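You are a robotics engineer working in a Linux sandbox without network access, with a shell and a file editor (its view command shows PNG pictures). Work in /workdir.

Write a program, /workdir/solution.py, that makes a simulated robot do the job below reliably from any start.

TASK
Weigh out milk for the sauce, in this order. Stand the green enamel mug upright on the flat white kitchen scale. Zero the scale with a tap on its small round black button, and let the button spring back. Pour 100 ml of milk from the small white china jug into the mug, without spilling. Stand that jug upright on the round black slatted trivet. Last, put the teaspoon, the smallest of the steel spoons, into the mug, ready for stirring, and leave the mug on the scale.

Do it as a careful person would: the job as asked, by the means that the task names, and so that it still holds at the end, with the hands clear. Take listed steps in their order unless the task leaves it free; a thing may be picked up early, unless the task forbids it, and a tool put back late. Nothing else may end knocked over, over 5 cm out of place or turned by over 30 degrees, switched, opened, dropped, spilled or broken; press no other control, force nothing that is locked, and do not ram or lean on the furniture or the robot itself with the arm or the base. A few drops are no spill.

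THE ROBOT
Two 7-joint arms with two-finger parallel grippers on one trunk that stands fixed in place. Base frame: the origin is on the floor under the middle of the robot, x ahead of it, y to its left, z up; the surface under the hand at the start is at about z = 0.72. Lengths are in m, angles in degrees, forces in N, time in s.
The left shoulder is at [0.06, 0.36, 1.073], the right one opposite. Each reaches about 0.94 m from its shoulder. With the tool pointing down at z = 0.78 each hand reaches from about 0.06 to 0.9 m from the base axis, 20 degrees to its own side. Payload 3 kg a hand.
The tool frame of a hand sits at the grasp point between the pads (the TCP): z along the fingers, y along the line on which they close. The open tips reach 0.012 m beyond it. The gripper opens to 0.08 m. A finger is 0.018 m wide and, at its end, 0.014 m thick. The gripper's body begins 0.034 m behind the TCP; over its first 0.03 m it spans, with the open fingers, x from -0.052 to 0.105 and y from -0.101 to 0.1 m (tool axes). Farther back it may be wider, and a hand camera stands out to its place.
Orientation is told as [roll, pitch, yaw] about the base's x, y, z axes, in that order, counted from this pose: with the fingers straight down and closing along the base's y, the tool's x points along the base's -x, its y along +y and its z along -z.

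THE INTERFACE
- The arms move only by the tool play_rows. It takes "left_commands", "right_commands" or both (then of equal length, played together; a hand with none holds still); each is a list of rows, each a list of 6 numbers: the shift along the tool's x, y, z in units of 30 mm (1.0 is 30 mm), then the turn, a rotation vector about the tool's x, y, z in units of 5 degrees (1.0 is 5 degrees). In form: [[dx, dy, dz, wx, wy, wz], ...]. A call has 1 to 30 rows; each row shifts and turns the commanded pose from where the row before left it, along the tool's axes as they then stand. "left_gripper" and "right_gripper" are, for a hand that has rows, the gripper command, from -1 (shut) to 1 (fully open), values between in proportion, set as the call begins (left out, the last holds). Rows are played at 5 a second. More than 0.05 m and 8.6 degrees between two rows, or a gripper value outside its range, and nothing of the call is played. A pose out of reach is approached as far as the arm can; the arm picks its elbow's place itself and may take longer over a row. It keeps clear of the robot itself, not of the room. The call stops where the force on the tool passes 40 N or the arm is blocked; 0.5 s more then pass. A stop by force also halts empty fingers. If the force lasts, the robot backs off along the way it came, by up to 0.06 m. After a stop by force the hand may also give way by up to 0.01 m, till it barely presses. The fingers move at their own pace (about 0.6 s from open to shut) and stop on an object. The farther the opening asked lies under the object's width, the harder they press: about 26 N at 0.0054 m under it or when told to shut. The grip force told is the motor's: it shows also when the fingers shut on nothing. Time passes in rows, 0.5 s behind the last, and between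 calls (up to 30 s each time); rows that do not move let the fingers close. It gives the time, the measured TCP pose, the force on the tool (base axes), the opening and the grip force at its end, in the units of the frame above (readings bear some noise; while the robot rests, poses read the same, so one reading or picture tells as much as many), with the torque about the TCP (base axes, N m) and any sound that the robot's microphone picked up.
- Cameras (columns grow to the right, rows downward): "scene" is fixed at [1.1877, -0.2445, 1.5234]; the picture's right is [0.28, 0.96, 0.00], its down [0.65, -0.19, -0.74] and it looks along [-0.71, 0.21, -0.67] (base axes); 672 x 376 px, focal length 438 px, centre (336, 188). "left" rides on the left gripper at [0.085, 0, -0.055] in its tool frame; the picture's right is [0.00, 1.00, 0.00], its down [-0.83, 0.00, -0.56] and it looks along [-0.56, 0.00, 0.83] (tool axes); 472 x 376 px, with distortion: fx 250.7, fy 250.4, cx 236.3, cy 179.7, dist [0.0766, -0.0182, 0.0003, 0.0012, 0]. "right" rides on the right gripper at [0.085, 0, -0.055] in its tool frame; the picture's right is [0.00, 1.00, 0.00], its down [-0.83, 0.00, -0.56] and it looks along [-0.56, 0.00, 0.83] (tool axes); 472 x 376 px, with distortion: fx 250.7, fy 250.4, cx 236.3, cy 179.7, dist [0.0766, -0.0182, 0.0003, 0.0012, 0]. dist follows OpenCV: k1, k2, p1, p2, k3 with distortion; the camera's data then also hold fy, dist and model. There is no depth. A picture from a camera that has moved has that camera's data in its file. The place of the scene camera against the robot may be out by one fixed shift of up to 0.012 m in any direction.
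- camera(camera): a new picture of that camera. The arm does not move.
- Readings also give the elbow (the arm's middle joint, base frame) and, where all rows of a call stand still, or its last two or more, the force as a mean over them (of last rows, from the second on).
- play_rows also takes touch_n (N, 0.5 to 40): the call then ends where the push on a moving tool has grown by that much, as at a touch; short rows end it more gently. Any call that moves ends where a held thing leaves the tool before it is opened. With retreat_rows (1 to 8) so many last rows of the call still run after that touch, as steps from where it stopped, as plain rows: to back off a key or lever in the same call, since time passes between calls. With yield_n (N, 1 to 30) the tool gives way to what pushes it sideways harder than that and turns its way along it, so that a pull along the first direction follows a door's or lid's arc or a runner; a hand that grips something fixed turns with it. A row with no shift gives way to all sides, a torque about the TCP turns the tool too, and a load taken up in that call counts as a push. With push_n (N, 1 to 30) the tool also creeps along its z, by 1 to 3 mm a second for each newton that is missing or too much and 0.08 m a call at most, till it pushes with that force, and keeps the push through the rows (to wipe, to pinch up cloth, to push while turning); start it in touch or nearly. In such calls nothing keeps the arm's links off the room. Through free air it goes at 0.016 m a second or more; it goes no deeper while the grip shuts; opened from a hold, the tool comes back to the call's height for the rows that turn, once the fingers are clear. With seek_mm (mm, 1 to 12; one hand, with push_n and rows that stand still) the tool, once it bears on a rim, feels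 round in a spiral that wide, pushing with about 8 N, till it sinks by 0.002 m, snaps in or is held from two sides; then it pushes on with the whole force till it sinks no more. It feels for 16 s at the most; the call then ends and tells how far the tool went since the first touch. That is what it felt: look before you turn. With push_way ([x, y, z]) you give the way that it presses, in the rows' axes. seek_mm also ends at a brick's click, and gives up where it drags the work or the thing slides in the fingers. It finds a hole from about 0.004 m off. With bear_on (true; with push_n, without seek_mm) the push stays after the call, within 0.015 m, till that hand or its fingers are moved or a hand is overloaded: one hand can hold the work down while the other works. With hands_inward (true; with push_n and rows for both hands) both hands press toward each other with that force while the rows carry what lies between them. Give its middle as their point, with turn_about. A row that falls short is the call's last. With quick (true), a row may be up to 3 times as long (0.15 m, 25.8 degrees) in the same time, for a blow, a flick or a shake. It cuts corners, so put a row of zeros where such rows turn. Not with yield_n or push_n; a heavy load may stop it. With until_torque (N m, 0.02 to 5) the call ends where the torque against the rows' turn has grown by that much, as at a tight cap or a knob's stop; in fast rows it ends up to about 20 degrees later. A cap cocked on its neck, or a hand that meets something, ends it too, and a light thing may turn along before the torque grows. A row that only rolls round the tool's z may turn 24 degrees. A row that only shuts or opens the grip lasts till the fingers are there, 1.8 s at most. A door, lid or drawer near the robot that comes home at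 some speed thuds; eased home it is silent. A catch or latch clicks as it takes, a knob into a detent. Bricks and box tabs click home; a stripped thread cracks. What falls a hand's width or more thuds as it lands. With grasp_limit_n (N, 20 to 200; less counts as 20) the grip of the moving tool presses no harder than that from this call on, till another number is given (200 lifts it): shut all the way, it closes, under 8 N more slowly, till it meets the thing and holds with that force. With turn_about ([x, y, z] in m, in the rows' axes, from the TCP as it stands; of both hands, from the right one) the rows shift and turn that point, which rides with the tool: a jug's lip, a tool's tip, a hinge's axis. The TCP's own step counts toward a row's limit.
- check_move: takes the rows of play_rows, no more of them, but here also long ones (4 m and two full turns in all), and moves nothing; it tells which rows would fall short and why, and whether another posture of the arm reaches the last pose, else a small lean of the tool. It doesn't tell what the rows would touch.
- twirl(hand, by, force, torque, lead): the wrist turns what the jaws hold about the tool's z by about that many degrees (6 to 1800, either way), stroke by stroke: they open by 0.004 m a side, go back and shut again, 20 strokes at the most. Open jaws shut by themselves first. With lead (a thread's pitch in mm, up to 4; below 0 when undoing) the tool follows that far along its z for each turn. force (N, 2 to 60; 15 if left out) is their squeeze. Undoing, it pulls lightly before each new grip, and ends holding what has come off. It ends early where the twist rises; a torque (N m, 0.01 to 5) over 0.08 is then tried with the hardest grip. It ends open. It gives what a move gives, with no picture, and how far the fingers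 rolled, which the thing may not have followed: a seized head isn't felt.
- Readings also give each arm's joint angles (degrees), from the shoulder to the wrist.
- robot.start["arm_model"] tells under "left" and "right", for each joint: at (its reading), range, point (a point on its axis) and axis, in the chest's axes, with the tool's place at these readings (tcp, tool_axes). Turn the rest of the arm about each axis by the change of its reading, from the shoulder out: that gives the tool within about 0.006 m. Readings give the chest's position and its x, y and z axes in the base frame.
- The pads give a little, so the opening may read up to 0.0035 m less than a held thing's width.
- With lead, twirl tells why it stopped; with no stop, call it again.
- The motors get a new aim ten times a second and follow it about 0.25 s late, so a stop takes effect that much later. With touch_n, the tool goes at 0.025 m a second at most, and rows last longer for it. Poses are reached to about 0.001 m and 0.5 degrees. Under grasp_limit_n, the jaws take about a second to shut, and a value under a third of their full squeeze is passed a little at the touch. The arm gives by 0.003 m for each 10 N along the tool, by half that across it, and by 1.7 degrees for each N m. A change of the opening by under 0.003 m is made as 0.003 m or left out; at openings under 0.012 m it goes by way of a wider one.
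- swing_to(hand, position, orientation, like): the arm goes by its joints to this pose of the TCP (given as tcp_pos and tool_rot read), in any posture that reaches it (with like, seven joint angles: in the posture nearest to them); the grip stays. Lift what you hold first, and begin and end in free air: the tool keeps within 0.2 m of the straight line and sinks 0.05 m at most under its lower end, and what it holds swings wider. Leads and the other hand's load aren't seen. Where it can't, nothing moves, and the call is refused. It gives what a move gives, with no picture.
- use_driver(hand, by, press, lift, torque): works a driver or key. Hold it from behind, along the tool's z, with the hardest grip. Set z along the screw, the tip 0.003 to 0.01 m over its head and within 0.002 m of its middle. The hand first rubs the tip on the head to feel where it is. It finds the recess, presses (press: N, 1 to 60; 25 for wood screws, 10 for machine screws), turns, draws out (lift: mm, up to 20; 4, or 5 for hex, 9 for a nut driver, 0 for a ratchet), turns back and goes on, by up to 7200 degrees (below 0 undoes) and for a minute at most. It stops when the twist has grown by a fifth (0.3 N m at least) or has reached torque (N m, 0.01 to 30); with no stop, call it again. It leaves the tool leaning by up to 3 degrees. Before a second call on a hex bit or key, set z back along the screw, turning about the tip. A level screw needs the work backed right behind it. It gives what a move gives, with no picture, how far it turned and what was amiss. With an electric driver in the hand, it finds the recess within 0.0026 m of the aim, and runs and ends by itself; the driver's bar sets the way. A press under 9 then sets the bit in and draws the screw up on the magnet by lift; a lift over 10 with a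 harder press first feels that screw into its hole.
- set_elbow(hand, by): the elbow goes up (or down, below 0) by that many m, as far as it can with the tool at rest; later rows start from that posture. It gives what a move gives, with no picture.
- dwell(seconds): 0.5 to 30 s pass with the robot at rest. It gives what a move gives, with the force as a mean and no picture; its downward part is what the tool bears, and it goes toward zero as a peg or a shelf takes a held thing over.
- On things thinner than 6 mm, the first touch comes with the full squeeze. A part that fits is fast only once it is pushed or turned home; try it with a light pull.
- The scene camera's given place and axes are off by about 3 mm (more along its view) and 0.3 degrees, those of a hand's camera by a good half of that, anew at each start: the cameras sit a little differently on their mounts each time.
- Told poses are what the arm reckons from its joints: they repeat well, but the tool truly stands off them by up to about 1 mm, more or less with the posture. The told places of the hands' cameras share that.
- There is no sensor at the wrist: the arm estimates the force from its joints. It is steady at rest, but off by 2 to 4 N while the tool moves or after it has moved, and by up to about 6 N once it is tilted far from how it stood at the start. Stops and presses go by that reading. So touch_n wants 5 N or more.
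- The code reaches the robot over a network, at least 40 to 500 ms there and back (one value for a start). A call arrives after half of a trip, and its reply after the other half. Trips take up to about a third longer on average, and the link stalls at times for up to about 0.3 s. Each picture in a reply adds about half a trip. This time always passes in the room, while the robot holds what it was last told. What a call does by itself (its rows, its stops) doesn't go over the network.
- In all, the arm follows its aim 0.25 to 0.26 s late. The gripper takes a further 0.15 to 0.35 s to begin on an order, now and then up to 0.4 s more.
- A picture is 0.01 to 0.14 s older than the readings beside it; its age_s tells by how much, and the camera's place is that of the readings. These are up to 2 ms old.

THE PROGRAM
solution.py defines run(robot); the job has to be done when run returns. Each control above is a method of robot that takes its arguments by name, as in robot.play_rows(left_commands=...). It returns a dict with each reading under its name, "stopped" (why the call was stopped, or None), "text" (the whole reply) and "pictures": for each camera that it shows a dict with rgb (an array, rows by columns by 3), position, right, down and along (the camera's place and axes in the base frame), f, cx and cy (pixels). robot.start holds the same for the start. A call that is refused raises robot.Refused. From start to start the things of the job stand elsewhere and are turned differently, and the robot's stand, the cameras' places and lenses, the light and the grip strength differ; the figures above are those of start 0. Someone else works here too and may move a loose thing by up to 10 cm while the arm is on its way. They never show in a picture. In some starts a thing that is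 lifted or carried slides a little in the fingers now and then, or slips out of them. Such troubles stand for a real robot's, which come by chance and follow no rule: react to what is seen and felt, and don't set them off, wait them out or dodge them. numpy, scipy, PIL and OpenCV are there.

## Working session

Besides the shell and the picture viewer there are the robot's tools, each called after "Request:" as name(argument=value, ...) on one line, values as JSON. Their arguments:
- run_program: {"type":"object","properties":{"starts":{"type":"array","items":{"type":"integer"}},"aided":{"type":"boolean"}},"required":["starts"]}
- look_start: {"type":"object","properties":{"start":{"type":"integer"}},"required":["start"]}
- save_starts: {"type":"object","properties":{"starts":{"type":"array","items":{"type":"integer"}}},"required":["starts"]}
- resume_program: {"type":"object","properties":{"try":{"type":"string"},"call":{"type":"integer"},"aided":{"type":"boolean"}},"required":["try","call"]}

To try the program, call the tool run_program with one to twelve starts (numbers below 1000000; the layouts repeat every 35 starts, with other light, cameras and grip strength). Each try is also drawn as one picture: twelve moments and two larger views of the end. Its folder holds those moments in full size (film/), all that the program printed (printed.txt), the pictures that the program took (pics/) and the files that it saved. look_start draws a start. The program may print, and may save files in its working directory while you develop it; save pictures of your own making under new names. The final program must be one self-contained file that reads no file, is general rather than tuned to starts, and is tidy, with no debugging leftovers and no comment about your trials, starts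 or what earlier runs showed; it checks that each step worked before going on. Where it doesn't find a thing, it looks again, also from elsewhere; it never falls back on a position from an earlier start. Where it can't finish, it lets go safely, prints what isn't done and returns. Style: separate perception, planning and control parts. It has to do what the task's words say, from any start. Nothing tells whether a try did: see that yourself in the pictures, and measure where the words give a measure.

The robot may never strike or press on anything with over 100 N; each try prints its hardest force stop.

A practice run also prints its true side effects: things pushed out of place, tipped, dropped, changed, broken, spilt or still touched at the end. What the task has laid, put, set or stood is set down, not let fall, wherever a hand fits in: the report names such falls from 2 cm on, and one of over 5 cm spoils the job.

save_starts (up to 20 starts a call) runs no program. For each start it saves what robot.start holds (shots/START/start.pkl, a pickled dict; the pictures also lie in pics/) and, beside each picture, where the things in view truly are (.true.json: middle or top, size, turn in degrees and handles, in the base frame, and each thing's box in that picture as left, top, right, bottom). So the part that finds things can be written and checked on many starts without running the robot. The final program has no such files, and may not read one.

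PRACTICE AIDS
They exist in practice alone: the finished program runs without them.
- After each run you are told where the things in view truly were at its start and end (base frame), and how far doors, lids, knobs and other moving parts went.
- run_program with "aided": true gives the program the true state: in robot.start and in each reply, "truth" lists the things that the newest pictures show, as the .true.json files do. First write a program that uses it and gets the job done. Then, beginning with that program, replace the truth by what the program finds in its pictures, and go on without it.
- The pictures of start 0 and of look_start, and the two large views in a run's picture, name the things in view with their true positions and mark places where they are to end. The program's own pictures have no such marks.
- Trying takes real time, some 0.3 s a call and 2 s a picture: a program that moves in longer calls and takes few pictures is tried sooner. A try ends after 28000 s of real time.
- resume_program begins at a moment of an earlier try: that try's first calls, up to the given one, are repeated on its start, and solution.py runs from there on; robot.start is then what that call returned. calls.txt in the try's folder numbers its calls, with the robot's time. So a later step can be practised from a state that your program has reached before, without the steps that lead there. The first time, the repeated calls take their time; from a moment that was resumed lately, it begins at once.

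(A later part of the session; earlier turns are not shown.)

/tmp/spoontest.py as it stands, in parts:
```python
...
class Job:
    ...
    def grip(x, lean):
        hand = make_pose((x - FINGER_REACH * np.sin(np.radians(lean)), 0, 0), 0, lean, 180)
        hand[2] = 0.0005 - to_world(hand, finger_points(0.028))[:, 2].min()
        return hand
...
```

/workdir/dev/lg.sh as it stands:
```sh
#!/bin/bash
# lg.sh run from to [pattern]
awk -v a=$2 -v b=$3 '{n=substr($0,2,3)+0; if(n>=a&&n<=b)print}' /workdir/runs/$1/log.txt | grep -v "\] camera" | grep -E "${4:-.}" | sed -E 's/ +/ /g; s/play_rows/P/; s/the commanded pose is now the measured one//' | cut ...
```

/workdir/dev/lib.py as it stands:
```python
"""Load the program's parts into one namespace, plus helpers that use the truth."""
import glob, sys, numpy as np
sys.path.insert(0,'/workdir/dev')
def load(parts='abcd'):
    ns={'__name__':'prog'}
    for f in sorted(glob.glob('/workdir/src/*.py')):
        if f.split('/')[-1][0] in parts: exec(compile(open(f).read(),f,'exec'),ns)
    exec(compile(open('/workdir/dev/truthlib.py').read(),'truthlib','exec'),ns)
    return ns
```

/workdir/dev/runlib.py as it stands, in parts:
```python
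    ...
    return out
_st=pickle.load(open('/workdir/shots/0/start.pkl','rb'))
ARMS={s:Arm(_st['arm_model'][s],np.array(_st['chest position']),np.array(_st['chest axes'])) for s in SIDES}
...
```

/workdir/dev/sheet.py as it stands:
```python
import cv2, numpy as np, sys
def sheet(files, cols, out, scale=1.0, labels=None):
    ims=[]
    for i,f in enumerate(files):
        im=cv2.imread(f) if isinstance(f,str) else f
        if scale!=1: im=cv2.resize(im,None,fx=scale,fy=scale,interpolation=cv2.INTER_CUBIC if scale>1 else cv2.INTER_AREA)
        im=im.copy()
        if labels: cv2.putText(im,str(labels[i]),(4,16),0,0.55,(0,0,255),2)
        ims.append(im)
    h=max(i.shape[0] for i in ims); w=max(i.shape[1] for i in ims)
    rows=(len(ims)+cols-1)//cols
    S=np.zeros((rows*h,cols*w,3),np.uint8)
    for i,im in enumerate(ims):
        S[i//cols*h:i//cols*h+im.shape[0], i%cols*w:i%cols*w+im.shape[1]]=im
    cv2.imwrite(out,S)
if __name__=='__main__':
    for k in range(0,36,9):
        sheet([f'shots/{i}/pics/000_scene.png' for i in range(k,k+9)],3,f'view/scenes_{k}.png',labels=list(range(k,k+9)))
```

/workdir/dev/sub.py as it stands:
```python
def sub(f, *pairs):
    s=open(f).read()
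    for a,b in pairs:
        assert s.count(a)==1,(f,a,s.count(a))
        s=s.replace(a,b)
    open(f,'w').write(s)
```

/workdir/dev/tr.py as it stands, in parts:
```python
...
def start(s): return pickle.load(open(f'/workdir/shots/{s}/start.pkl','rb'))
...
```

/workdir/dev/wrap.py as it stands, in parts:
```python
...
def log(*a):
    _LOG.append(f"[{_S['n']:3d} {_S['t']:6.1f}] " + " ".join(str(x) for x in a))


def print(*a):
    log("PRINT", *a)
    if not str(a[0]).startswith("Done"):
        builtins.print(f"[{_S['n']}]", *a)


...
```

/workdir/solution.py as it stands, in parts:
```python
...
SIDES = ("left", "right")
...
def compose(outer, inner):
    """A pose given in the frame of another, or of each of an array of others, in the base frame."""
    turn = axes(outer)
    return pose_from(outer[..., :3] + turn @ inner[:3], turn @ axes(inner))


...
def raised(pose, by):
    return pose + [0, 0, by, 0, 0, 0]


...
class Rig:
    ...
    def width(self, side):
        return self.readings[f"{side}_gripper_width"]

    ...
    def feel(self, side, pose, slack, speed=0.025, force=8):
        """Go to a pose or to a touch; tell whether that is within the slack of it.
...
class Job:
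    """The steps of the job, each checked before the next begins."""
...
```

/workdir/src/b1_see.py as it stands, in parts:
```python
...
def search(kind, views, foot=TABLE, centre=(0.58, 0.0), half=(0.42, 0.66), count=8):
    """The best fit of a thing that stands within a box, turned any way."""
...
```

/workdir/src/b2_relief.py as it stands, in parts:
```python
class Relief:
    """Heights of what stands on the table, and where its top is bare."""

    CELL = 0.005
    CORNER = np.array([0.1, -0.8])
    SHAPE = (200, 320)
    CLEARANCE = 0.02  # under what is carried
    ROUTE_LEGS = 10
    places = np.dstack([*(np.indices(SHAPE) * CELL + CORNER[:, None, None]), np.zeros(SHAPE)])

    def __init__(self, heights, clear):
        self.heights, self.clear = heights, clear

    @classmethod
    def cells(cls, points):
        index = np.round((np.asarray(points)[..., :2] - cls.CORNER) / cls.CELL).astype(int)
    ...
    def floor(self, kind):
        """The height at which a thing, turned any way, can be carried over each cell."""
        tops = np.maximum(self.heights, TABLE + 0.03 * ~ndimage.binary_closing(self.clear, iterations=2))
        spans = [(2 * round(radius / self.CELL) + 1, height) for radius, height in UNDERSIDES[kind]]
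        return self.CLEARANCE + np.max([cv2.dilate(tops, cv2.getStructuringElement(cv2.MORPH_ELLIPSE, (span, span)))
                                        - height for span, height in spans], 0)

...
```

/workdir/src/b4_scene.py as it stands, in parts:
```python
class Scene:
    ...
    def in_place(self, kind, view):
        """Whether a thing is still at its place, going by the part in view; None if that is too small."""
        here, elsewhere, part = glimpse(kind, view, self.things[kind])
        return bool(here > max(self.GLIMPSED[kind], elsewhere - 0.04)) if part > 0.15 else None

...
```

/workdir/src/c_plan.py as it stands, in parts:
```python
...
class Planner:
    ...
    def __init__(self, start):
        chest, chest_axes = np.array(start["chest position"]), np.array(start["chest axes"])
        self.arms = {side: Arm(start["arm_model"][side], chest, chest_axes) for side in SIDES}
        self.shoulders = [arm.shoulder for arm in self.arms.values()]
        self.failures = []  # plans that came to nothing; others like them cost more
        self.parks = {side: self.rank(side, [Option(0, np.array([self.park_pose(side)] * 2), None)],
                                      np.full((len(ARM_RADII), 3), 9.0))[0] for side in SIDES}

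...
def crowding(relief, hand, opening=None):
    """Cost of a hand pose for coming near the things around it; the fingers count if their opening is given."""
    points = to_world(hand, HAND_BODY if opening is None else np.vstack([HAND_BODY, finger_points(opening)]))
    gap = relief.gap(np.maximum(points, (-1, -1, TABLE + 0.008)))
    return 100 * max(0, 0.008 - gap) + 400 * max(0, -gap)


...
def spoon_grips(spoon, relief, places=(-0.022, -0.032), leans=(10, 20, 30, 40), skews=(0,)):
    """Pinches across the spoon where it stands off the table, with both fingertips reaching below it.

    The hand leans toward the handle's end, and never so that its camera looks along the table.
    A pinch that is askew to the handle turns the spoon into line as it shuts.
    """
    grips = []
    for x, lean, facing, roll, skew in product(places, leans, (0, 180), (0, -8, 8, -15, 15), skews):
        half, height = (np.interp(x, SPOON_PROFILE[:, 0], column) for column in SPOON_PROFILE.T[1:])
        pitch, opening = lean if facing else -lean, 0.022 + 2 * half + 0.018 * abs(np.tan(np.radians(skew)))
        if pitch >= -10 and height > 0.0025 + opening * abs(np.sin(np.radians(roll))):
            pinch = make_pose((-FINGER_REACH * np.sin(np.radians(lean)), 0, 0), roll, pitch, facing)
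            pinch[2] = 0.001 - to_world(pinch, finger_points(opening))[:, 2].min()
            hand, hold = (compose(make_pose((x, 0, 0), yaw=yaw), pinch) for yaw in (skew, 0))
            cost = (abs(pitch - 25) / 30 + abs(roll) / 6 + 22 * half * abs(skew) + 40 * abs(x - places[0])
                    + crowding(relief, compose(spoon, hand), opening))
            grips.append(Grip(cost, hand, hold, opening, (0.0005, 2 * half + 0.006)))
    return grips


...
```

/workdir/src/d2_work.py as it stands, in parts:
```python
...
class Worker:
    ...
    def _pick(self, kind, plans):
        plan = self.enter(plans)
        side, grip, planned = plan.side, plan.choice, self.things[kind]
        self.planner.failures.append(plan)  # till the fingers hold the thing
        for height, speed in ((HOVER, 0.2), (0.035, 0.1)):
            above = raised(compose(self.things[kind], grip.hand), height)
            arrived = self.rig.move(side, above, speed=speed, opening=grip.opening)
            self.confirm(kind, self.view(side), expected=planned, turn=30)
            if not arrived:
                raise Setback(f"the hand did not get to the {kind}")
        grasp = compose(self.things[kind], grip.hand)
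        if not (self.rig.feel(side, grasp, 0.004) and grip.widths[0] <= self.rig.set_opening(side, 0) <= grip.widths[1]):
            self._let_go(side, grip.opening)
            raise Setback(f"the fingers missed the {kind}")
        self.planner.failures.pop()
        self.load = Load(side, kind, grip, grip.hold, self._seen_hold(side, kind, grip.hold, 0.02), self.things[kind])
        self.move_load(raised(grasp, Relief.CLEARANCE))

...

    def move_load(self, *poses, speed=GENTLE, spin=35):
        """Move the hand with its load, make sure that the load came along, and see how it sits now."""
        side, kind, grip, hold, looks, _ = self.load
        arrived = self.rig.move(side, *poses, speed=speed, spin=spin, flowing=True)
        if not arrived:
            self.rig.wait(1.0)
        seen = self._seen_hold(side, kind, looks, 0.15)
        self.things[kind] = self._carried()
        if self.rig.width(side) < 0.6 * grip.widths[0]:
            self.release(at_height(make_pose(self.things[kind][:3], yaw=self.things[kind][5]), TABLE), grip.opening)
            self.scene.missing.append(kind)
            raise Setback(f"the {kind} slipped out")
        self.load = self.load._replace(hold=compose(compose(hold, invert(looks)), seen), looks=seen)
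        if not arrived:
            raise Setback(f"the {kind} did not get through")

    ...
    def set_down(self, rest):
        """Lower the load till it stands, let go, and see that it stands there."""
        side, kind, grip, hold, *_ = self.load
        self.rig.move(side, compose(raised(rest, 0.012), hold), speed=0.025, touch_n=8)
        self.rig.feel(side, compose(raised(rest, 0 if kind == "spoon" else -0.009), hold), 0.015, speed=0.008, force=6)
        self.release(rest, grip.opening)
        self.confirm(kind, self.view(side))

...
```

```bash
cd /workdir && for f in $(grep -lE "jug slipped out|mug slipped out" runs/0[012]*/log.txt); do r=$(basename $(dirname $f)); n=$(grep -E "(jug|mug) slipped out" $f | head -1 | cut -c2-4); echo "== $r"; W=200 dev/lg.sh $r $((n-8)) $((n+7)) "STOP|HOLD|SEE|PRINT" | sed -E 's/ q \[[^]]*\]//'; done; cd dev; OMP_NUM_THREADS=1 python runlib.py 3 027_start120:80,83,91
```

```text
== 008_start13
[ 56 124.3] HOLD jug 0.9 [-0.0018 -0. 0.0897 -0. -0.3094 -0. ] err [ 0.5 0.2 -2.5] [ 0.2 0.2 -0.6] tilt 0
[ 57 127.4] P right 25 {} -> [0.576, -0.2308, 0.896, 0.2, -0.4, -1.5] w 0.0498 F [-1.0, -0.6, -1.4] STOP t: 127.4
[ 58 127.4] HOLD jug 0.17 [ -0.009 -0. 0.0755 -0. -10.4948 -0. ] err [ -8.8 4.9 100. ] [ 0.2 10.1 -0.5] tilt 0
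[ 58 127.4] PRINT Trying again: the jug did not get through.
[ 63 143.9] PRINT Trying again: the jug slipped out.
== 013_start37
[ 88 206.7] HOLD jug 0.84 [ 0.0013 -0. 0.0833 0. -0.9635 0. ] err [-0.5 -0.9 2.8] [ 0.3 0.9 -0.1] tilt 0
[ 90 208.5] HOLD jug 0.98 [ 0.0013 -0. 0.0833 -0. -0.9635 0. ] err [-0.1 -1.3 2.8] [ 0.3 0.9 -0.1] tilt 0
[ 91 212.9] P left 16 {} -> [0.4195, 0.0007, 0.8795, 0.2, 0.0, 180.0] w 0.0 g 22.7 F [3.8, -0.6, 0.2] STOP stopped in row 9 (left hand): the held thing left the tool
[ 95 219.9] PRINT Trying again: the jug slipped out.
[100 229.6] SEE jug 0.74 [ 0.4196 0.0046 0.72 0. -0. -179.5797] err [ 2.1 -0.4 0. ] [0. 0. 0.4] tilt 0
== 013_start38
[ 20 62.0] HOLD mug 0.7 [ 0.0199 0.0335 0.0718 0. -1.3227 -30. ] err [-0.2 1.6 -6.5] [0.9 1.2 5.5] tilt 1
[ 22 66.6] HOLD mug 0.68 [ 0.0199 0.0335 0.0718 0. -1.3227 -30. ] err [-0.1 1.2 -5.7] [0.9 1.2 4.5] tilt 1
[ 23 69.5] P left 13 {} -> [0.6101, 0.1736, 0.9039, 0.2, 0.2, -28.1] w 0.0 g 28.8 F [0.2, 0.2, -0.6] STOP stopped in row 8 (left hand): the held thing left the tool; 
[ 27 76.5] PRINT Trying again: the mug slipped out.
[ 30 79.7] SEE mug 0.25 [ 0.7167 0.2062 0.72 0. -0. 149.0011] err [ 36.7 -44.6 34. ] [ 0. 0. -143.] tilt 88
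[ 34 86.6] SEE mug 0.3 [ 0.6774 0.2431 0.72 0. -0. 96.5456] err [-2.6 -7.8 34. ] [ 0. 0. 164.5] tilt 88
== 013_start41
[ 86 187.0] HOLD jug 0.78 [-0.0003 0. 0.0841 -0. -0.1263 0. ] err [ 0.1 -0.2 2.5] [-0.1 0.2 -0. ] tilt 0
[ 88 188.9] HOLD jug 0.88 [-0.0003 0. 0.0841 -0. -0.1263 0. ] err [-0.1 -0.2 2.9] [-0.1 0.2 -0.1] tilt 0
[ 89 192.5] P right 16 {} -> [0.4133, 0.0662, 0.8579, 0.1, 0.2, 86.0] w 0.0 g 23.3 F [-0.8, 0.0, -0.5] STOP stopped in row 6 (right hand): the held thing left the tool
[ 93 199.5] PRINT Trying again: the jug slipped out.
[ 98 209.4] SEE jug 0.93 [ 0.4097 0.0716 0.72 0. -0. 97.8891] err [1. 2.1 0.3] [ 0. -1. -0.1] tilt 1
== 013_start62
[ 71 160.2] HOLD jug 0.9 [ 0. 0. 0.0865 -0. 0. -0. ] err [-2. -2.7 0.1] [-0.4 -0.2 -0.5] tilt 0
[ 73 162.2] HOLD jug 1.04 [ 0. 0. 0.0865 -0. -0. -0. ] err [-2.8 -2.1 0.1] [-0.4 -0.2 -0.5] tilt 0
[ 74 165.9] P left 16 {} -> [0.4471, -0.2351, 0.8752, -0.1, -0.2, -122.5] w 0.0036 g 0.0 F [-0.2, 0.8, 0.4] STOP stopped in row 9 (left hand): the held thing left the 
[ 78 173.4] PRINT Trying again: the jug slipped out.
[ 83 183.2] SEE jug 0.86 [ 0.4407 -0.2372 0.72 0. -0. -124.2499] err [-0.5 1.3 0. ] [ 0. 0. -0.2] tilt 0
== 017_start77
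[166 359.2] HOLD jug 0.88 [-0. 0. 0.0865 -0. 0. -0. ] err [ 0.3 0.6 -0.3] [-0.2 0. -0.3] tilt 0
[168 361.6] HOLD jug 0.98 [-0. 0. 0.0865 -0. -0. -0. ] err [ 0.9 1.1 -0.1] [-0.3 0. -0.3] tilt 0
[169 364.0] P right 9 {} -> [0.4201, -0.0, 0.8513, -0.4, 0.2, 179.8] w 0.0 g 26.3 F [-0.7, -0.9, -1.7] STOP stopped in row 5 (right hand): the held thing left the t
[173 371.8] PRINT Trying again: the jug slipped out.
[178 382.6] SEE jug 0.93 [ 0.4151 0.0002 0.72 0. -0. 179.1607] err [-0.4 0.2 0. ] [ 0. 0. -0.8] tilt 0
== 027_start120
[ 78 207.4] HOLD jug 0.77 [-0.001 -0. 0.0854 0. -0.4403 -0. ] err [0.7 0.5 0.7] [ 0. 0.5 -0.3] tilt 0
[ 80 209.8] HOLD jug 0.93 [-0.001 -0. 0.0854 0. -0.4403 -0. ] err [0. 1. 0.6] [ 0. 0.4 -0.3] tilt 0
[ 81 215.4] P left 22 {} -> [0.3864, -0.0142, 0.8265, 0.0, 0.0, 132.7] w 0.0306 g 0.0 F [1.5, -0.2, 0.1] STOP stopped in row 15 (left hand): the held thing left the
[ 83 217.2] HOLD jug 0.16 [-0.001 -0. 0.0854 0. -0.4403 0. ] err [ 33.3 176.8 -30.6] [ 0. 96.4 -37.3] tilt 96
[ 85 223.5] PRINT Trying again: the jug slipped out.
[ 91 236.4] SEE jug 0.46 [ 0.3875 -0.1768 0.72 0. -0. 59.0159] err [ 34.7 13.9 -51.6] [ 0. 96. -111.] tilt 96
```

View /workdir/view/a.png

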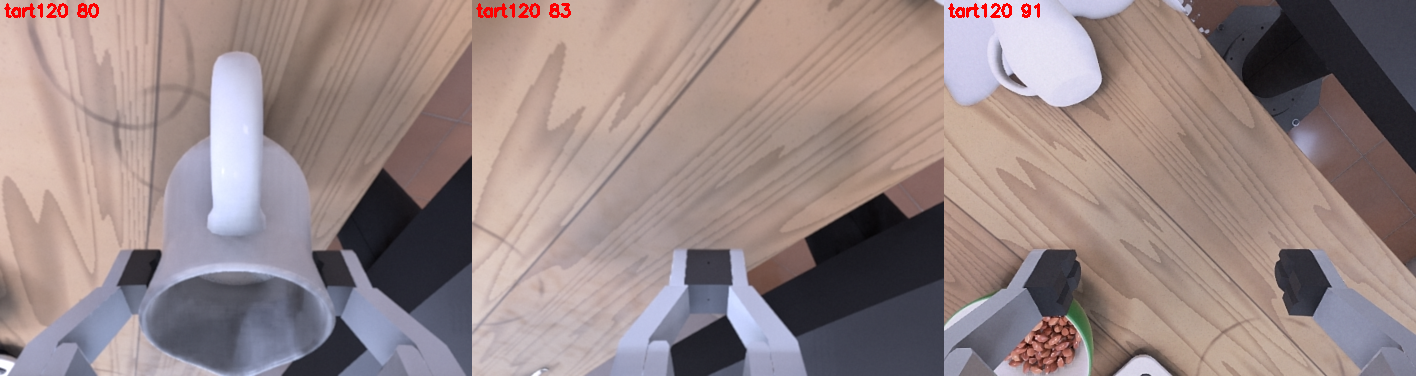

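```bash
cd /workdir && python - <<'E'
import sys; sys.path.insert(0,'dev')
from sub import sub
sub('src/b2_relief.py',
('''    CLEARANCE = 0.02  # under what is carried
''','''    CLEARANCE = {"mug": 0.035, "jug": 0.035, "spoon": 0.02}  # under what is carried: more than the fingers reach down it
'''),("return self.CLEARANCE + np.max(","return self.CLEARANCE[kind] + np.max("))
sub('src/d2_work.py',("Relief.CLEARANCE))","Relief.CLEARANCE[kind]))"))
E
W=170 dev/lg.sh 027_start149 120 140 "INPLACE|SEE|PRINT|READ"; echo; W=170 dev/lg.sh 027_start146 192 215 "PLAN|SEE spoon|PRINT|STOP|gripper': -1"; echo;  W=170 dev/lg.sh 027_start144 200 215 "PLAN|SEE spoon|PRINT"; echo; W=170 dev/lg.sh 027_start108 170 182 "PLAN|SEE|PRINT"; grep -h "SEE spoon" runs/027_start{130,141,154}/log.txt | awk '{print $6}' | tr '\n' ' '
```

```text
[122 237.7] INPLACE mug False [0.33 0.39 0.27] err [-3.2 0.3 0. ] [ 0. 0. -7.] tilt 0
[128 251.7] PRINT Trying again: the mug is not under the jug.
[137 270.5] SEE jug 0.9 [ 0.4609 -0.1602 0.72 0. -0. -179.5711] err [ 1.4 -0.2 0. ] [0. 0. 0.4] tilt 0

[194 417.9] PRINT Trying again: the spoon slipped out.
[196 423.5] PLAN left 0.0 of 6 [ 45. -9. -14. 137. -2. 76. 2.]
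[198 425.3] SEE spoon 0.73 [ 0.3518 0.2074 0.72 0. -0. 65.2669] err [-1.2 -1.6 1. ] [0. 0. 0.3] tilt 3
[200 430.4] PLAN left 0.9 of 12 [ 9. -10. 2. 146. 19. 30. -46.]
[204 439.4] PLAN left 2.2 of 42 [ -0.028 0. 0.016 0. 30. 180. ] [ 8. -22. 35. 150. -19. 58. -62.]
[206 441.6] SEE spoon 0.85 [ 0.353 0.2088 0.72 0. -0. 65.4069] err [-0. -0.2 1. ] [0. 0. 0.4] tilt 3
[208 444.2] SEE spoon 0.78 [ 0.2606 0.2327 0.72 0. -0. 48.8458] err [ 0.6 -2.3 4. ] [ 0. 0. -3.2] tilt 18
[208 444.2] PRINT Trying again: the spoon is not where it was.
[210 452.5] PLAN left 0.9 of 12 [ 30. -10. -8. 146. -21. 30. 47.]
[215 465.1] PLAN right 2.8 of 33 [ -0.028 0. 0.016 0. 30. 180. ] [ 36. 7. 35. 130. -45. 21. -119.]

[210 399.7] SEE spoon 0.91 [ 0.3149 -0.0049 0.72 0. -0. -103.2946] err [-0.1 2.1 0. ] [ 0. 0. -0.3] tilt 0
[210 399.7] PRINT Trying again: the spoon is not where it was.
[212 406.6] PLAN left 1.0 of 12 [-13. -8. 29. 142. 25. 31. -50.]

[178 331.4] SEE jug 0.86 [ 0.5569 -0.4042 0.738 0. -0. 179.4365] err [-0.6 0.8 0. ] [ 0. 0. -0.6] tilt 0
[178 331.4] PRINT Trying again: the jug is not where it was.
[178 331.4] PRINT Done: stand the jug on the trivet
[181 343.0] PLAN left 0.9 of 6 [-21. 50. 67. 90. -64. 63. 62.]
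0.67 [ [ [ [ [ [ [ [ [ [ [ 0.7 [ [ [ [ [ 0.7 [ [ [ [ [ 
```

```bash
cd /workdir && W=200 dev/lg.sh 027_start144 186 210 "PLAN|SEE spoon|PRINT|P " | sed -E 's/ F \[.*//' | tail -14; echo; W=200 dev/lg.sh 027_start108 165 178 | sed -E 's/ q \[[^]]*\]//'; echo;  W=170 dev/lg.sh 027_start149 85 122 "INPLACE" | cut -c1-60 | tail -7; cd dev; OMP_NUM_THREADS=1 python runlib.py 3 027_start149:119m,122m 027_start108:178j
```

```text
[187 324.2] PRINT Done: stand the jug on the trivet
[190 333.4] PLAN left 0.9 of 12 [ -2. -8. 29. 143. -11. 29. 40.]
[195 370.7] PLAN left 6.2 of 33 [ -0.016 0.002 0.016 0. 30. 160. ] [ 70. 39. -103. 133. 39. 95. -7.]
[197 372.9] SEE spoon 0.87 [ 0.2706 0.4211 0.72 0. -0. -110.6134] err [-0.4 0.1 0. ] [0. 0. 0.4] tilt 0
[199 375.0] SEE spoon 0.86 [ 0.2709 0.4214 0.72 0. -0. -110.6544] err [-0.1 0.4 0. ] [0. 0. 0.3] tilt 0
[210 399.7] SEE spoon 0.91 [ 0.3149 -0.0049 0.72 0. -0. -103.2946] err [-0.1 2.1 0. ] [ 0. 0. -0.3] tilt 0
[210 399.7] PRINT Trying again: the spoon is not where it was.

[165 314.3] P right 27 {} -> [0.5575, -0.3721, 0.8566, 0.2, 0.2, 179.6] w 0.0618 g 44.4 F [0.8, 0.5, -4.2] 
[166 314.3] HOLD jug 0.86 [-0.0066 -0.0004 0.1064 8.9219 1.8115 0.5732] err [ 5.2 8.3 -2.8] [-8.7 7.3 0.3] tilt 9
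[167 316.7] P right 5 {} -> [0.5573, -0.3713, 0.8782, 0.2, 0.2, 179.6] w 0.0618 g 45.0 F [-0.1, 1.1, -4.8] 
[168 316.7] HOLD jug 1.01 [-0.0066 -0.0004 0.1064 8.9219 1.8115 0.5732] err [ 5. 8.1 -3.2] [-8.7 7.3 0.3] tilt 9
[169 318.8] P right 4 {} -> [0.5624, -0.3711, 0.8753, 8.4, 2.3, -179.8] w 0.0618 g 44.5 F [0.5, 0.4, -3.9] 
[170 318.8] HOLD jug 1.01 [-0.0066 -0.0004 0.1064 8.9219 1.8115 0.5732] err [-1.6 1.3 -0.9] [-0.5 -0.5 0.6] tilt 1
[171 320.3] P right 2 {} -> [0.5616, -0.3712, 0.8679, 8.8, 2.7, -179.8] w 0.0618 g 44.5 F [0.5, 0.8, -3.5] 
[172 320.3] HOLD jug 1.07 [-0.0066 -0.0004 0.1064 8.9219 1.8115 0.5732] err [-1.7 0.4 -1.3] [-0.1 -0.1 0.6] tilt 1
[173 320.3] INPLACE trivet True [0.95 0.52 0.75] err [-2. 0.8 0. ] [0. 0. 0.] tilt 0
[174 323.0] P right 5 {'touch_n': 8} -> [0.5623, -0.3706, 0.8561, 9.2, 2.5, -179.7] w 0.0354 g 0.2 F [1.8, 1.8, 1.4] STOP stopped in row 5 (right hand): the held th
[174 323.0] move short [-0.0014 0.0002 0.0007 0.2741 0.294 -0.2734]
[175 325.8] P right 16 {'touch_n': 6} -> [0.563, -0.3708, 0.8456, 9.1, 2.5, -179.7] w 0.0043 g 45.1 F [-0.7, 0.3, -0.5] STOP stopped in row 11 (right hand): the for
[175 325.8] move short [-0.0007 0. 0.0112 0.1741 0.294 -0.2734]
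[176 328.3] P right 4 {'right_gripper': 1.0} -> [0.5629, -0.3711, 0.8456, 9.0, 2.5, -179.7] w 0.0799 g 0.0 F [-0.5, -0.1, -0.5] 
[177 331.4] P right 12 {} -> [0.5622, -0.3652, 0.9455, 8.9, 2.5, -179.7] w 0.0799 g 0.0 F [0.9, -0.2, -0.9] 
[178 331.4] SEE jug 0.86 [ 0.5569 -0.4042 0.738 0. -0. 179.4365] err [-0.6 0.8 0. ] [ 0. 0. -0.6] tilt 0
[178 331.4] PRINT Trying again: the jug is not where it was.
[178 331.4] PRINT Done: stand the jug on the trivet

[104 222.2] INPLACE mug True [0.52 0.2 0.45] err [-3.2 0.3 0
[107 224.8] INPLACE mug True [0.55 0.2 0.45] err [-3.2 0.3 0
[110 227.5] INPLACE mug True [0.55 0.21 0.44] err [-3.2 0.3 
[113 230.1] INPLACE mug True [0.54 0.27 0.39] err [-3.2 0.3 
[116 232.7] INPLACE mug True [0.52 0.28 0.35] err [-3.2 0.3 
[119 235.3] INPLACE mug True [0.45 0.32 0.3 ] err [-3.2 0.3 
[122 237.7] INPLACE mug False [0.33 0.39 0.27] err [-3.2 0.3
```

View /workdir/view/a.png

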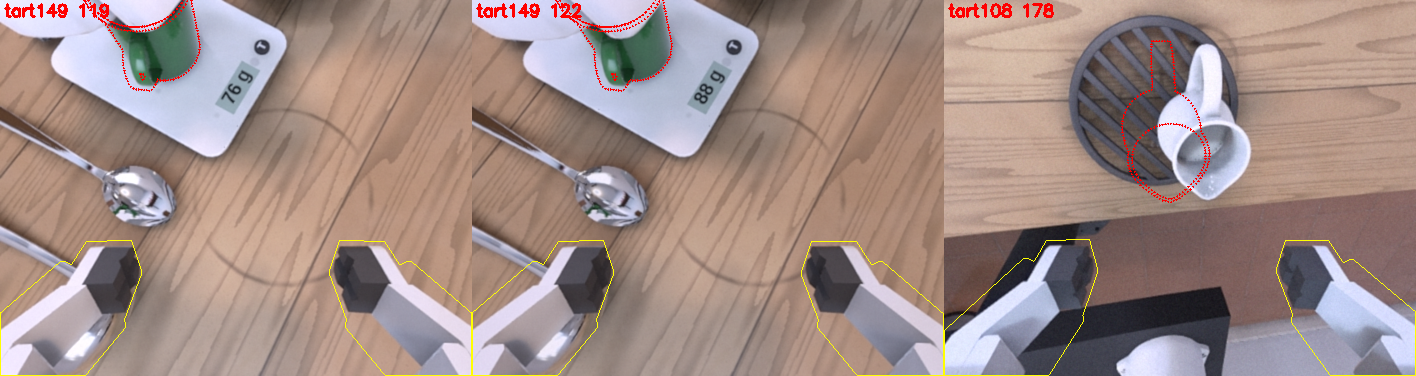

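```bash
cd /workdir && W=230 dev/lg.sh 027_start144 200 209 | sed -E 's/ F \[.*//'; python - <<'E'
import re,glob,numpy as np
R=[]
for f in glob.glob('/workdir/runs/02[467]*/log.txt')+glob.glob('/workdir/runs/01[789]*/log.txt'):
    for l in open(f):
        m=re.search(r'INPLACE (\w+) (\w+) \[([^\]]*)\] err \[([^\]]*)\]',l)
        if m:
            h,e,p=map(float,m[3].split()); d=np.hypot(*list(map(float,m[4].split()))[:2]); R.append((m[1],h,e,p,d,f[14:27],l[1:4]))
for k in ('mug','scale','trivet'):
    A=[r for r in R if r[0]==k and r[3]>0.15]; ok=[r for r in A if r[4]<10]; bad=[r for r in A if r[4]>=10]
    print(k,len(ok),'lowest here',sorted(round(r[1],2) for r in ok)[:6],'lowest lead',[(round(r[1]-r[2],2),r[3]) for r in sorted(ok,key=lambda r:r[1]-r[2])[:8]])
    print('  moved',[(r[1],r[2],r[3],round(r[4])) for r in bad])
E
```

```text
[200 377.9] P left 10 {'touch_n': 8} -> [0.2784, 0.4344, 0.736, 0.0, 30.3, 49.8] w 0.0339 g 0.2
[201 379.7] P left 4 {'left_gripper': -1.0} -> [0.2784, 0.4344, 0.7361, 0.0, 30.2, 49.8] w 0.0022 g 26.6
[202 381.3] P left 5 {} -> [0.2782, 0.4345, 0.756, 0.0, 30.3, 49.8] w 0.0022 g 25.9
[203 383.3] P left 6 {} -> [0.2784, 0.4344, 0.7861, 0.0, 30.2, 49.8] w 0.0022 g 26.4
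[204 387.1] P left 16 {} -> [0.3448, 0.2305, 0.7614, 0.2, 30.1, 54.7] w 0.0022 g 26.0
[205 390.9] P left 16 {} -> [0.3099, 0.0131, 0.7616, 0.2, 30.1, 60.1] w 0.0022 g 26.0
[206 392.4] P left 5 {'touch_n': 8} -> [0.3097, 0.0135, 0.7489, 0.2, 30.1, 60.2] w 0.0022 g 25.9
[207 395.0] P left 10 {'touch_n': 6} -> [0.3097, 0.0125, 0.7366, 0.2, 30.1, 60.1] w 0.0022 g 26.4
[208 396.8] P left 4 {'left_gripper': -0.146213394580209} -> [0.3097, 0.0125, 0.7367, 0.2, 30.1, 60.1] w 0.0342 g 0.0
[209 399.7] P left 12 {} -> [0.3187, 0.0289, 0.8319, 0.2, 30.1, 60.1] w 0.0342 g 0.0
mug 1040 lowest here [0.3, 0.31, 0.32, 0.32, 0.33, 0.33] lowest lead [(-0.06, 0.27), (0.1, 0.24), (0.1, 0.25), (0.1, 0.25), (0.11, 0.45), (0.12, 0.2), (0.12, 0.2), (0.12, 0.2)]
  moved [(0.22, 0.7, 0.38, 31), (0.26, 0.57, 0.21, 28), (0.04, 0.25, 0.62, 59), (0.25, 0.53, 0.18, 27), (0.05, 0.52, 0.58, 74)]
scale 56 lowest here [0.66, 0.73, 0.85, 0.85, 0.88, 0.91] lowest lead [(0.0, 0.2), (0.01, 0.21), (0.02, 0.23), (0.05, 0.23), (0.13, 0.31), (0.15, 0.27), (0.26, 0.31), (0.27, 0.31)]
  moved []
trivet 88 lowest here [0.71, 0.79, 0.79, 0.8, 0.8, 0.81] lowest lead [(0.12, 0.39), (0.17, 1.0), (0.18, 0.62), (0.18, 0.59), (0.19, 0.6), (0.19, 1.0), (0.2, 1.0), (0.2, 0.63)]
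  moved []
```

```bash
cd /workdir && python - <<'E'
import sys,pickle; sys.path.insert(0,'dev')
from sub import sub
sub('src/b4_scene.py',("elsewhere - 0.04))","elsewhere - 0.12))"))
sub('src/c_plan.py',
('''            cost = (abs(pitch - 25) / 30 + abs(roll) / 6 + 22 * half * abs(skew) + 40 * abs(x - places[0])
                    + crowding(relief, compose(spoon, hand), opening))
''','''            cost = (abs(pitch - 25) / 30 + abs(roll) / 6 + 3 * bool(skew) + 12 * half * abs(skew)
                    + 40 * abs(x - places[0]) + crowding(relief, compose(spoon, hand), opening))
'''))
sub('src/d2_work.py',
('''    def move_load(self, *poses''','''    def _still_holds(self):
        return self.rig.width(self.load.side) > 0.8 * self.load.grip.widths[0]

    def move_load(self, *poses'''),
('''        if self.rig.width(side) < 0.6 * grip.widths[0]:
''','''        if not self._still_holds():
'''),
('''        self.rig.feel(side, compose(raised(rest, 0 if kind''','''        if self._still_holds():
            self.rig.feel(side, compose(raised(rest, 0 if kind'''))
st=pickle.load(open('shots/0/start.pkl','rb'))
import numpy as np
conv=lambda x:{k:conv(v) for k,v in x.items()} if isinstance(x,dict) else np.asarray(x).tolist()
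open('dev/x_resume.py','w').write('''
# ---- resume in the middle of a try: only the spoon is left to do
class _Proxy:
    def __init__(self, robot):
        self._r = robot
        self.start = dict(robot.start, arm_model=%r)
        self.start["pictures"] = {s: robot.camera(camera=s)["pictures"][s] for s in SIDES}
    def __getattr__(self, name):
        return getattr(self._r, name)
_runr = run
_initr = Job.__init__
def _initr2(self, robot):
    _initr(self, robot)
    for k in list(self.steps)[:4]:
        del self.steps[k]
    self.milk = 103
Job.__init__ = _initr2
def run(robot):
    _runr(_Proxy(robot))
''' % conv(st['arm_model']))
E
./build.sh dev && cat dev/x_resume.py >> solution.py
```

```text
2129 solution.py
```

Request:
resume_program(try="026_start120", call=309, aided=true)

```text
start 120: the program ran to its end; ended at 936 s after 92 calls; force stops 0; side effects: none; picture: runs/028_start120/film.png
truly, at the start (base frame, m): enamel mug middle [0.348, 0.216, 0.76], turned -93.0 degrees; kitchen scale pan top [0.693, 0.195, 0.738], turned -90.0 degrees; kitchen scale tare button middle [0.589, 0.14, 0.739], slid to -0.0 (shut 0.0, open 0.002); milk jug middle [0.372, -0.246, 0.77], turned -76.0 degrees; trivet top [0.484, -0.43, 0.738], turned 7.0 degrees; teaspoon middle [0.326, 0.473, 0.727], turned 82.0 degrees; ladle middle [0.71, 0.45, 0.764], turned 180.0 degrees; groundnut bowl middle [0.625, 0.0, 0.754], turned 180.0 degrees; serving spoon middle [0.71, 0.35, 0.731], turned 180.0 degrees
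truly, at the end (base frame, m): enamel mug middle [0.686, 0.207, 0.778], turned 123.0 degrees; kitchen scale pan top [0.693, 0.195, 0.738], turned -90.0 degrees; kitchen scale tare button middle [0.589, 0.14, 0.739], slid to -0.0 (shut 0.0, open 0.002); milk jug middle [0.498, -0.431, 0.788], turned 1.0 degrees; teaspoon middle [0.679, 0.19, 0.797], turned 2.0 degrees; trivet middle [0.484, -0.43, 0.729], turned 7.0 degrees
truly, parts that move: kitchen scale tare button slides from 0 (shut) to 2 (open) mm: -0 at the start, -0 to -0 on the way, -0 at the end; dial turns from 0 (shut) to 355 (open) degrees: 0 at the start, 0 to 0 on the way, 0 at the end; front left ring knob turns from 0 (shut) to 160 (open) degrees: 0 at the start, 0 to 0 on the way, 0 at the end; back left ring knob turns from 0 (shut) to 160 (open) degrees: 0 at the start, 0 to 0 on the way, 0 at the end
[34] Trying again: the spoon is not where it was.
[52] Trying again: the spoon slipped out.
left: [] milk 103 t 935.8 calls 90 cpu 96
```

```bash
cd /workdir; cat build.sh; wc -l src/*.py; ls; ls runs 2>/dev/null | tail -20; W=200 dev/lg.sh 028_start120 1 92 "PLAN|SEE spoon|PRINT|STOP"
```

```text
#!/bin/bash
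# build.sh dev | final
cd /workdir
if [ "$1" = dev ]; then cat src/*.py dev/truthlib.py dev/wrap.py > solution.py; else cat src/*.py > solution.py; fi
python -c "import ast;ast.parse(open('solution.py').read())" && wc -l solution.py
  204 src/a_head.py
  369 src/b1_see.py
  108 src/b2_relief.py
   61 src/b3_display.py
   68 src/b4_scene.py
  484 src/c_plan.py
  109 src/d1_rig.py
  279 src/d2_work.py
  219 src/d3_job.py
 1901 total
build.sh
dev
pics
runs
shots
solution.py
src
start0
view
026_start111
026_start113
026_start120
026_start122
026_start125
026_start128
026_start130
027_start108
027_start120
027_start125
027_start130
027_start141
027_start142
027_start144
027_start146
027_start149
027_start152
027_start154
027_start156
028_start120
[ 11 702.5] SEE spoon 0.73 [ 0.5027 0.0757 0.72 0. -0. 67.6688] err [-1.3 -2.3 3. ] [0. 0. 1.7] tilt 13
[ 12 735.1] PLAN left 0.0 of 12 [-25. 4. 40. 127. -4. 44. 3.]
[ 16 742.8] PLAN left 0.6 of 8 [-23. 11. 45. 121. -16. 49. 61.]
[ 20 779.5] PLAN left 7.5 of 51 [ 0.052 0. 0.021 -8. 30. 0. ] [ -4. -1. 24. 134. 43. 48. 60.]
[ 22 781.5] SEE spoon 0.83 [ 0.5047 0.0774 0.72 0. -0. 67.29 ] err [ 0.7 -0.6 3. ] [0. 0. 1.3] tilt 13
[ 24 784.3] SEE spoon 0.8 [ 0.505 0.0782 0.72 0. -0. 67.0057] err [1. 0.2 3. ] [0. 0. 1.] tilt 13
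[ 31 805.2] P left 10 {'touch_n': 6} -> [0.3651, 0.0448, 0.7437, -7.7, 29.9, 60.0] w 0.003 g 26.9 F [1.7, 1.8, 1.8] q [-2, 38, 45, 140, 82, 4, 14] STOP stopped in row 9 (left hand): the force on the t
[ 34 810.5] SEE spoon 0.89 [ 0.3206 -0.0054 0.72 0. -0. 41.8105] err [-0.4 -0.4 4. ] [ 0. 0. -1.2] tilt 18
[ 34 810.5] PRINT Trying again: the spoon is not where it was.
[ 36 817.3] PLAN left 0.9 of 12 [-16. -2. 26. 137. 19. 31. -45.]
[ 40 826.9] PLAN left 1.8 of 44 [ -0.026 0. 0.015 0. 20. 180. ] [ 35. -9. 28. 139. -18. 56. -64.]
[ 42 829.1] SEE spoon 0.81 [ 0.3205 -0.0059 0.72 0. -0. 42.0463] err [-0.5 -0.9 4. ] [ 0. 0. -1.] tilt 18
[ 44 831.7] SEE spoon 0.88 [ 0.3199 -0.0057 0.72 0. -0. 42.203 ] err [-1.1 -0.7 4. ] [ 0. 0. -0.8] tilt 18
[ 49 846.2] P left 23 {} -> [0.4616, 0.2197, 0.844, -0.4, -46.2, -139.4] w 0.0 g 21.1 F [1.3, -0.3, -0.5] q [-56, 44, 62, 131, -5, 60, -126] STOP stopped in row 22 (left hand): the held thing left the
[ 52 853.5] PRINT Trying again: the spoon slipped out.
[ 55 860.5] PLAN left 0.0 of 9 [ 0. -1. 19. 128. 0. 77. -0.]
[ 57 862.6] SEE spoon 0.66 [ 0.3862 0.1882 0.72 0. -0. 31.344 ] err [0.2 0.2 3. ] [0. 0. 0.3] tilt 13
[ 59 868.1] PLAN left 1.0 of 12 [-16. -2. 26. 137. 19. 31. -45.]
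[ 64 880.5] PLAN left 2.7 of 47 [ -0.028 0. 0.016 0. 30. 180. ] [-81. 46. 126. 156. -71. 75. -60.]
[ 66 882.7] SEE spoon 0.75 [ 0.3859 0.1879 0.72 0. -0. 31.3354] err [-0.1 -0.1 3. ] [0. 0. 0.3] tilt 13
[ 68 885.4] SEE spoon 0.78 [ 0.3854 0.1876 0.72 0. -0. 31.4585] err [-0.6 -0.4 3. ] [0. 0. 0.5] tilt 13
[ 81 919.6] PLAN left 1.0 of 12 [-16. -2. 26. 137. 19. 31. -45.]
[ 83 921.4] PRINT Done: put the teaspoon into the mug
[ 86 929.1] PLAN right 0.0 of 11 [ 34. 1. -44. 126. 0. 77. -0.]
[ 88 930.8] PRINT Done: see that all is in place
```

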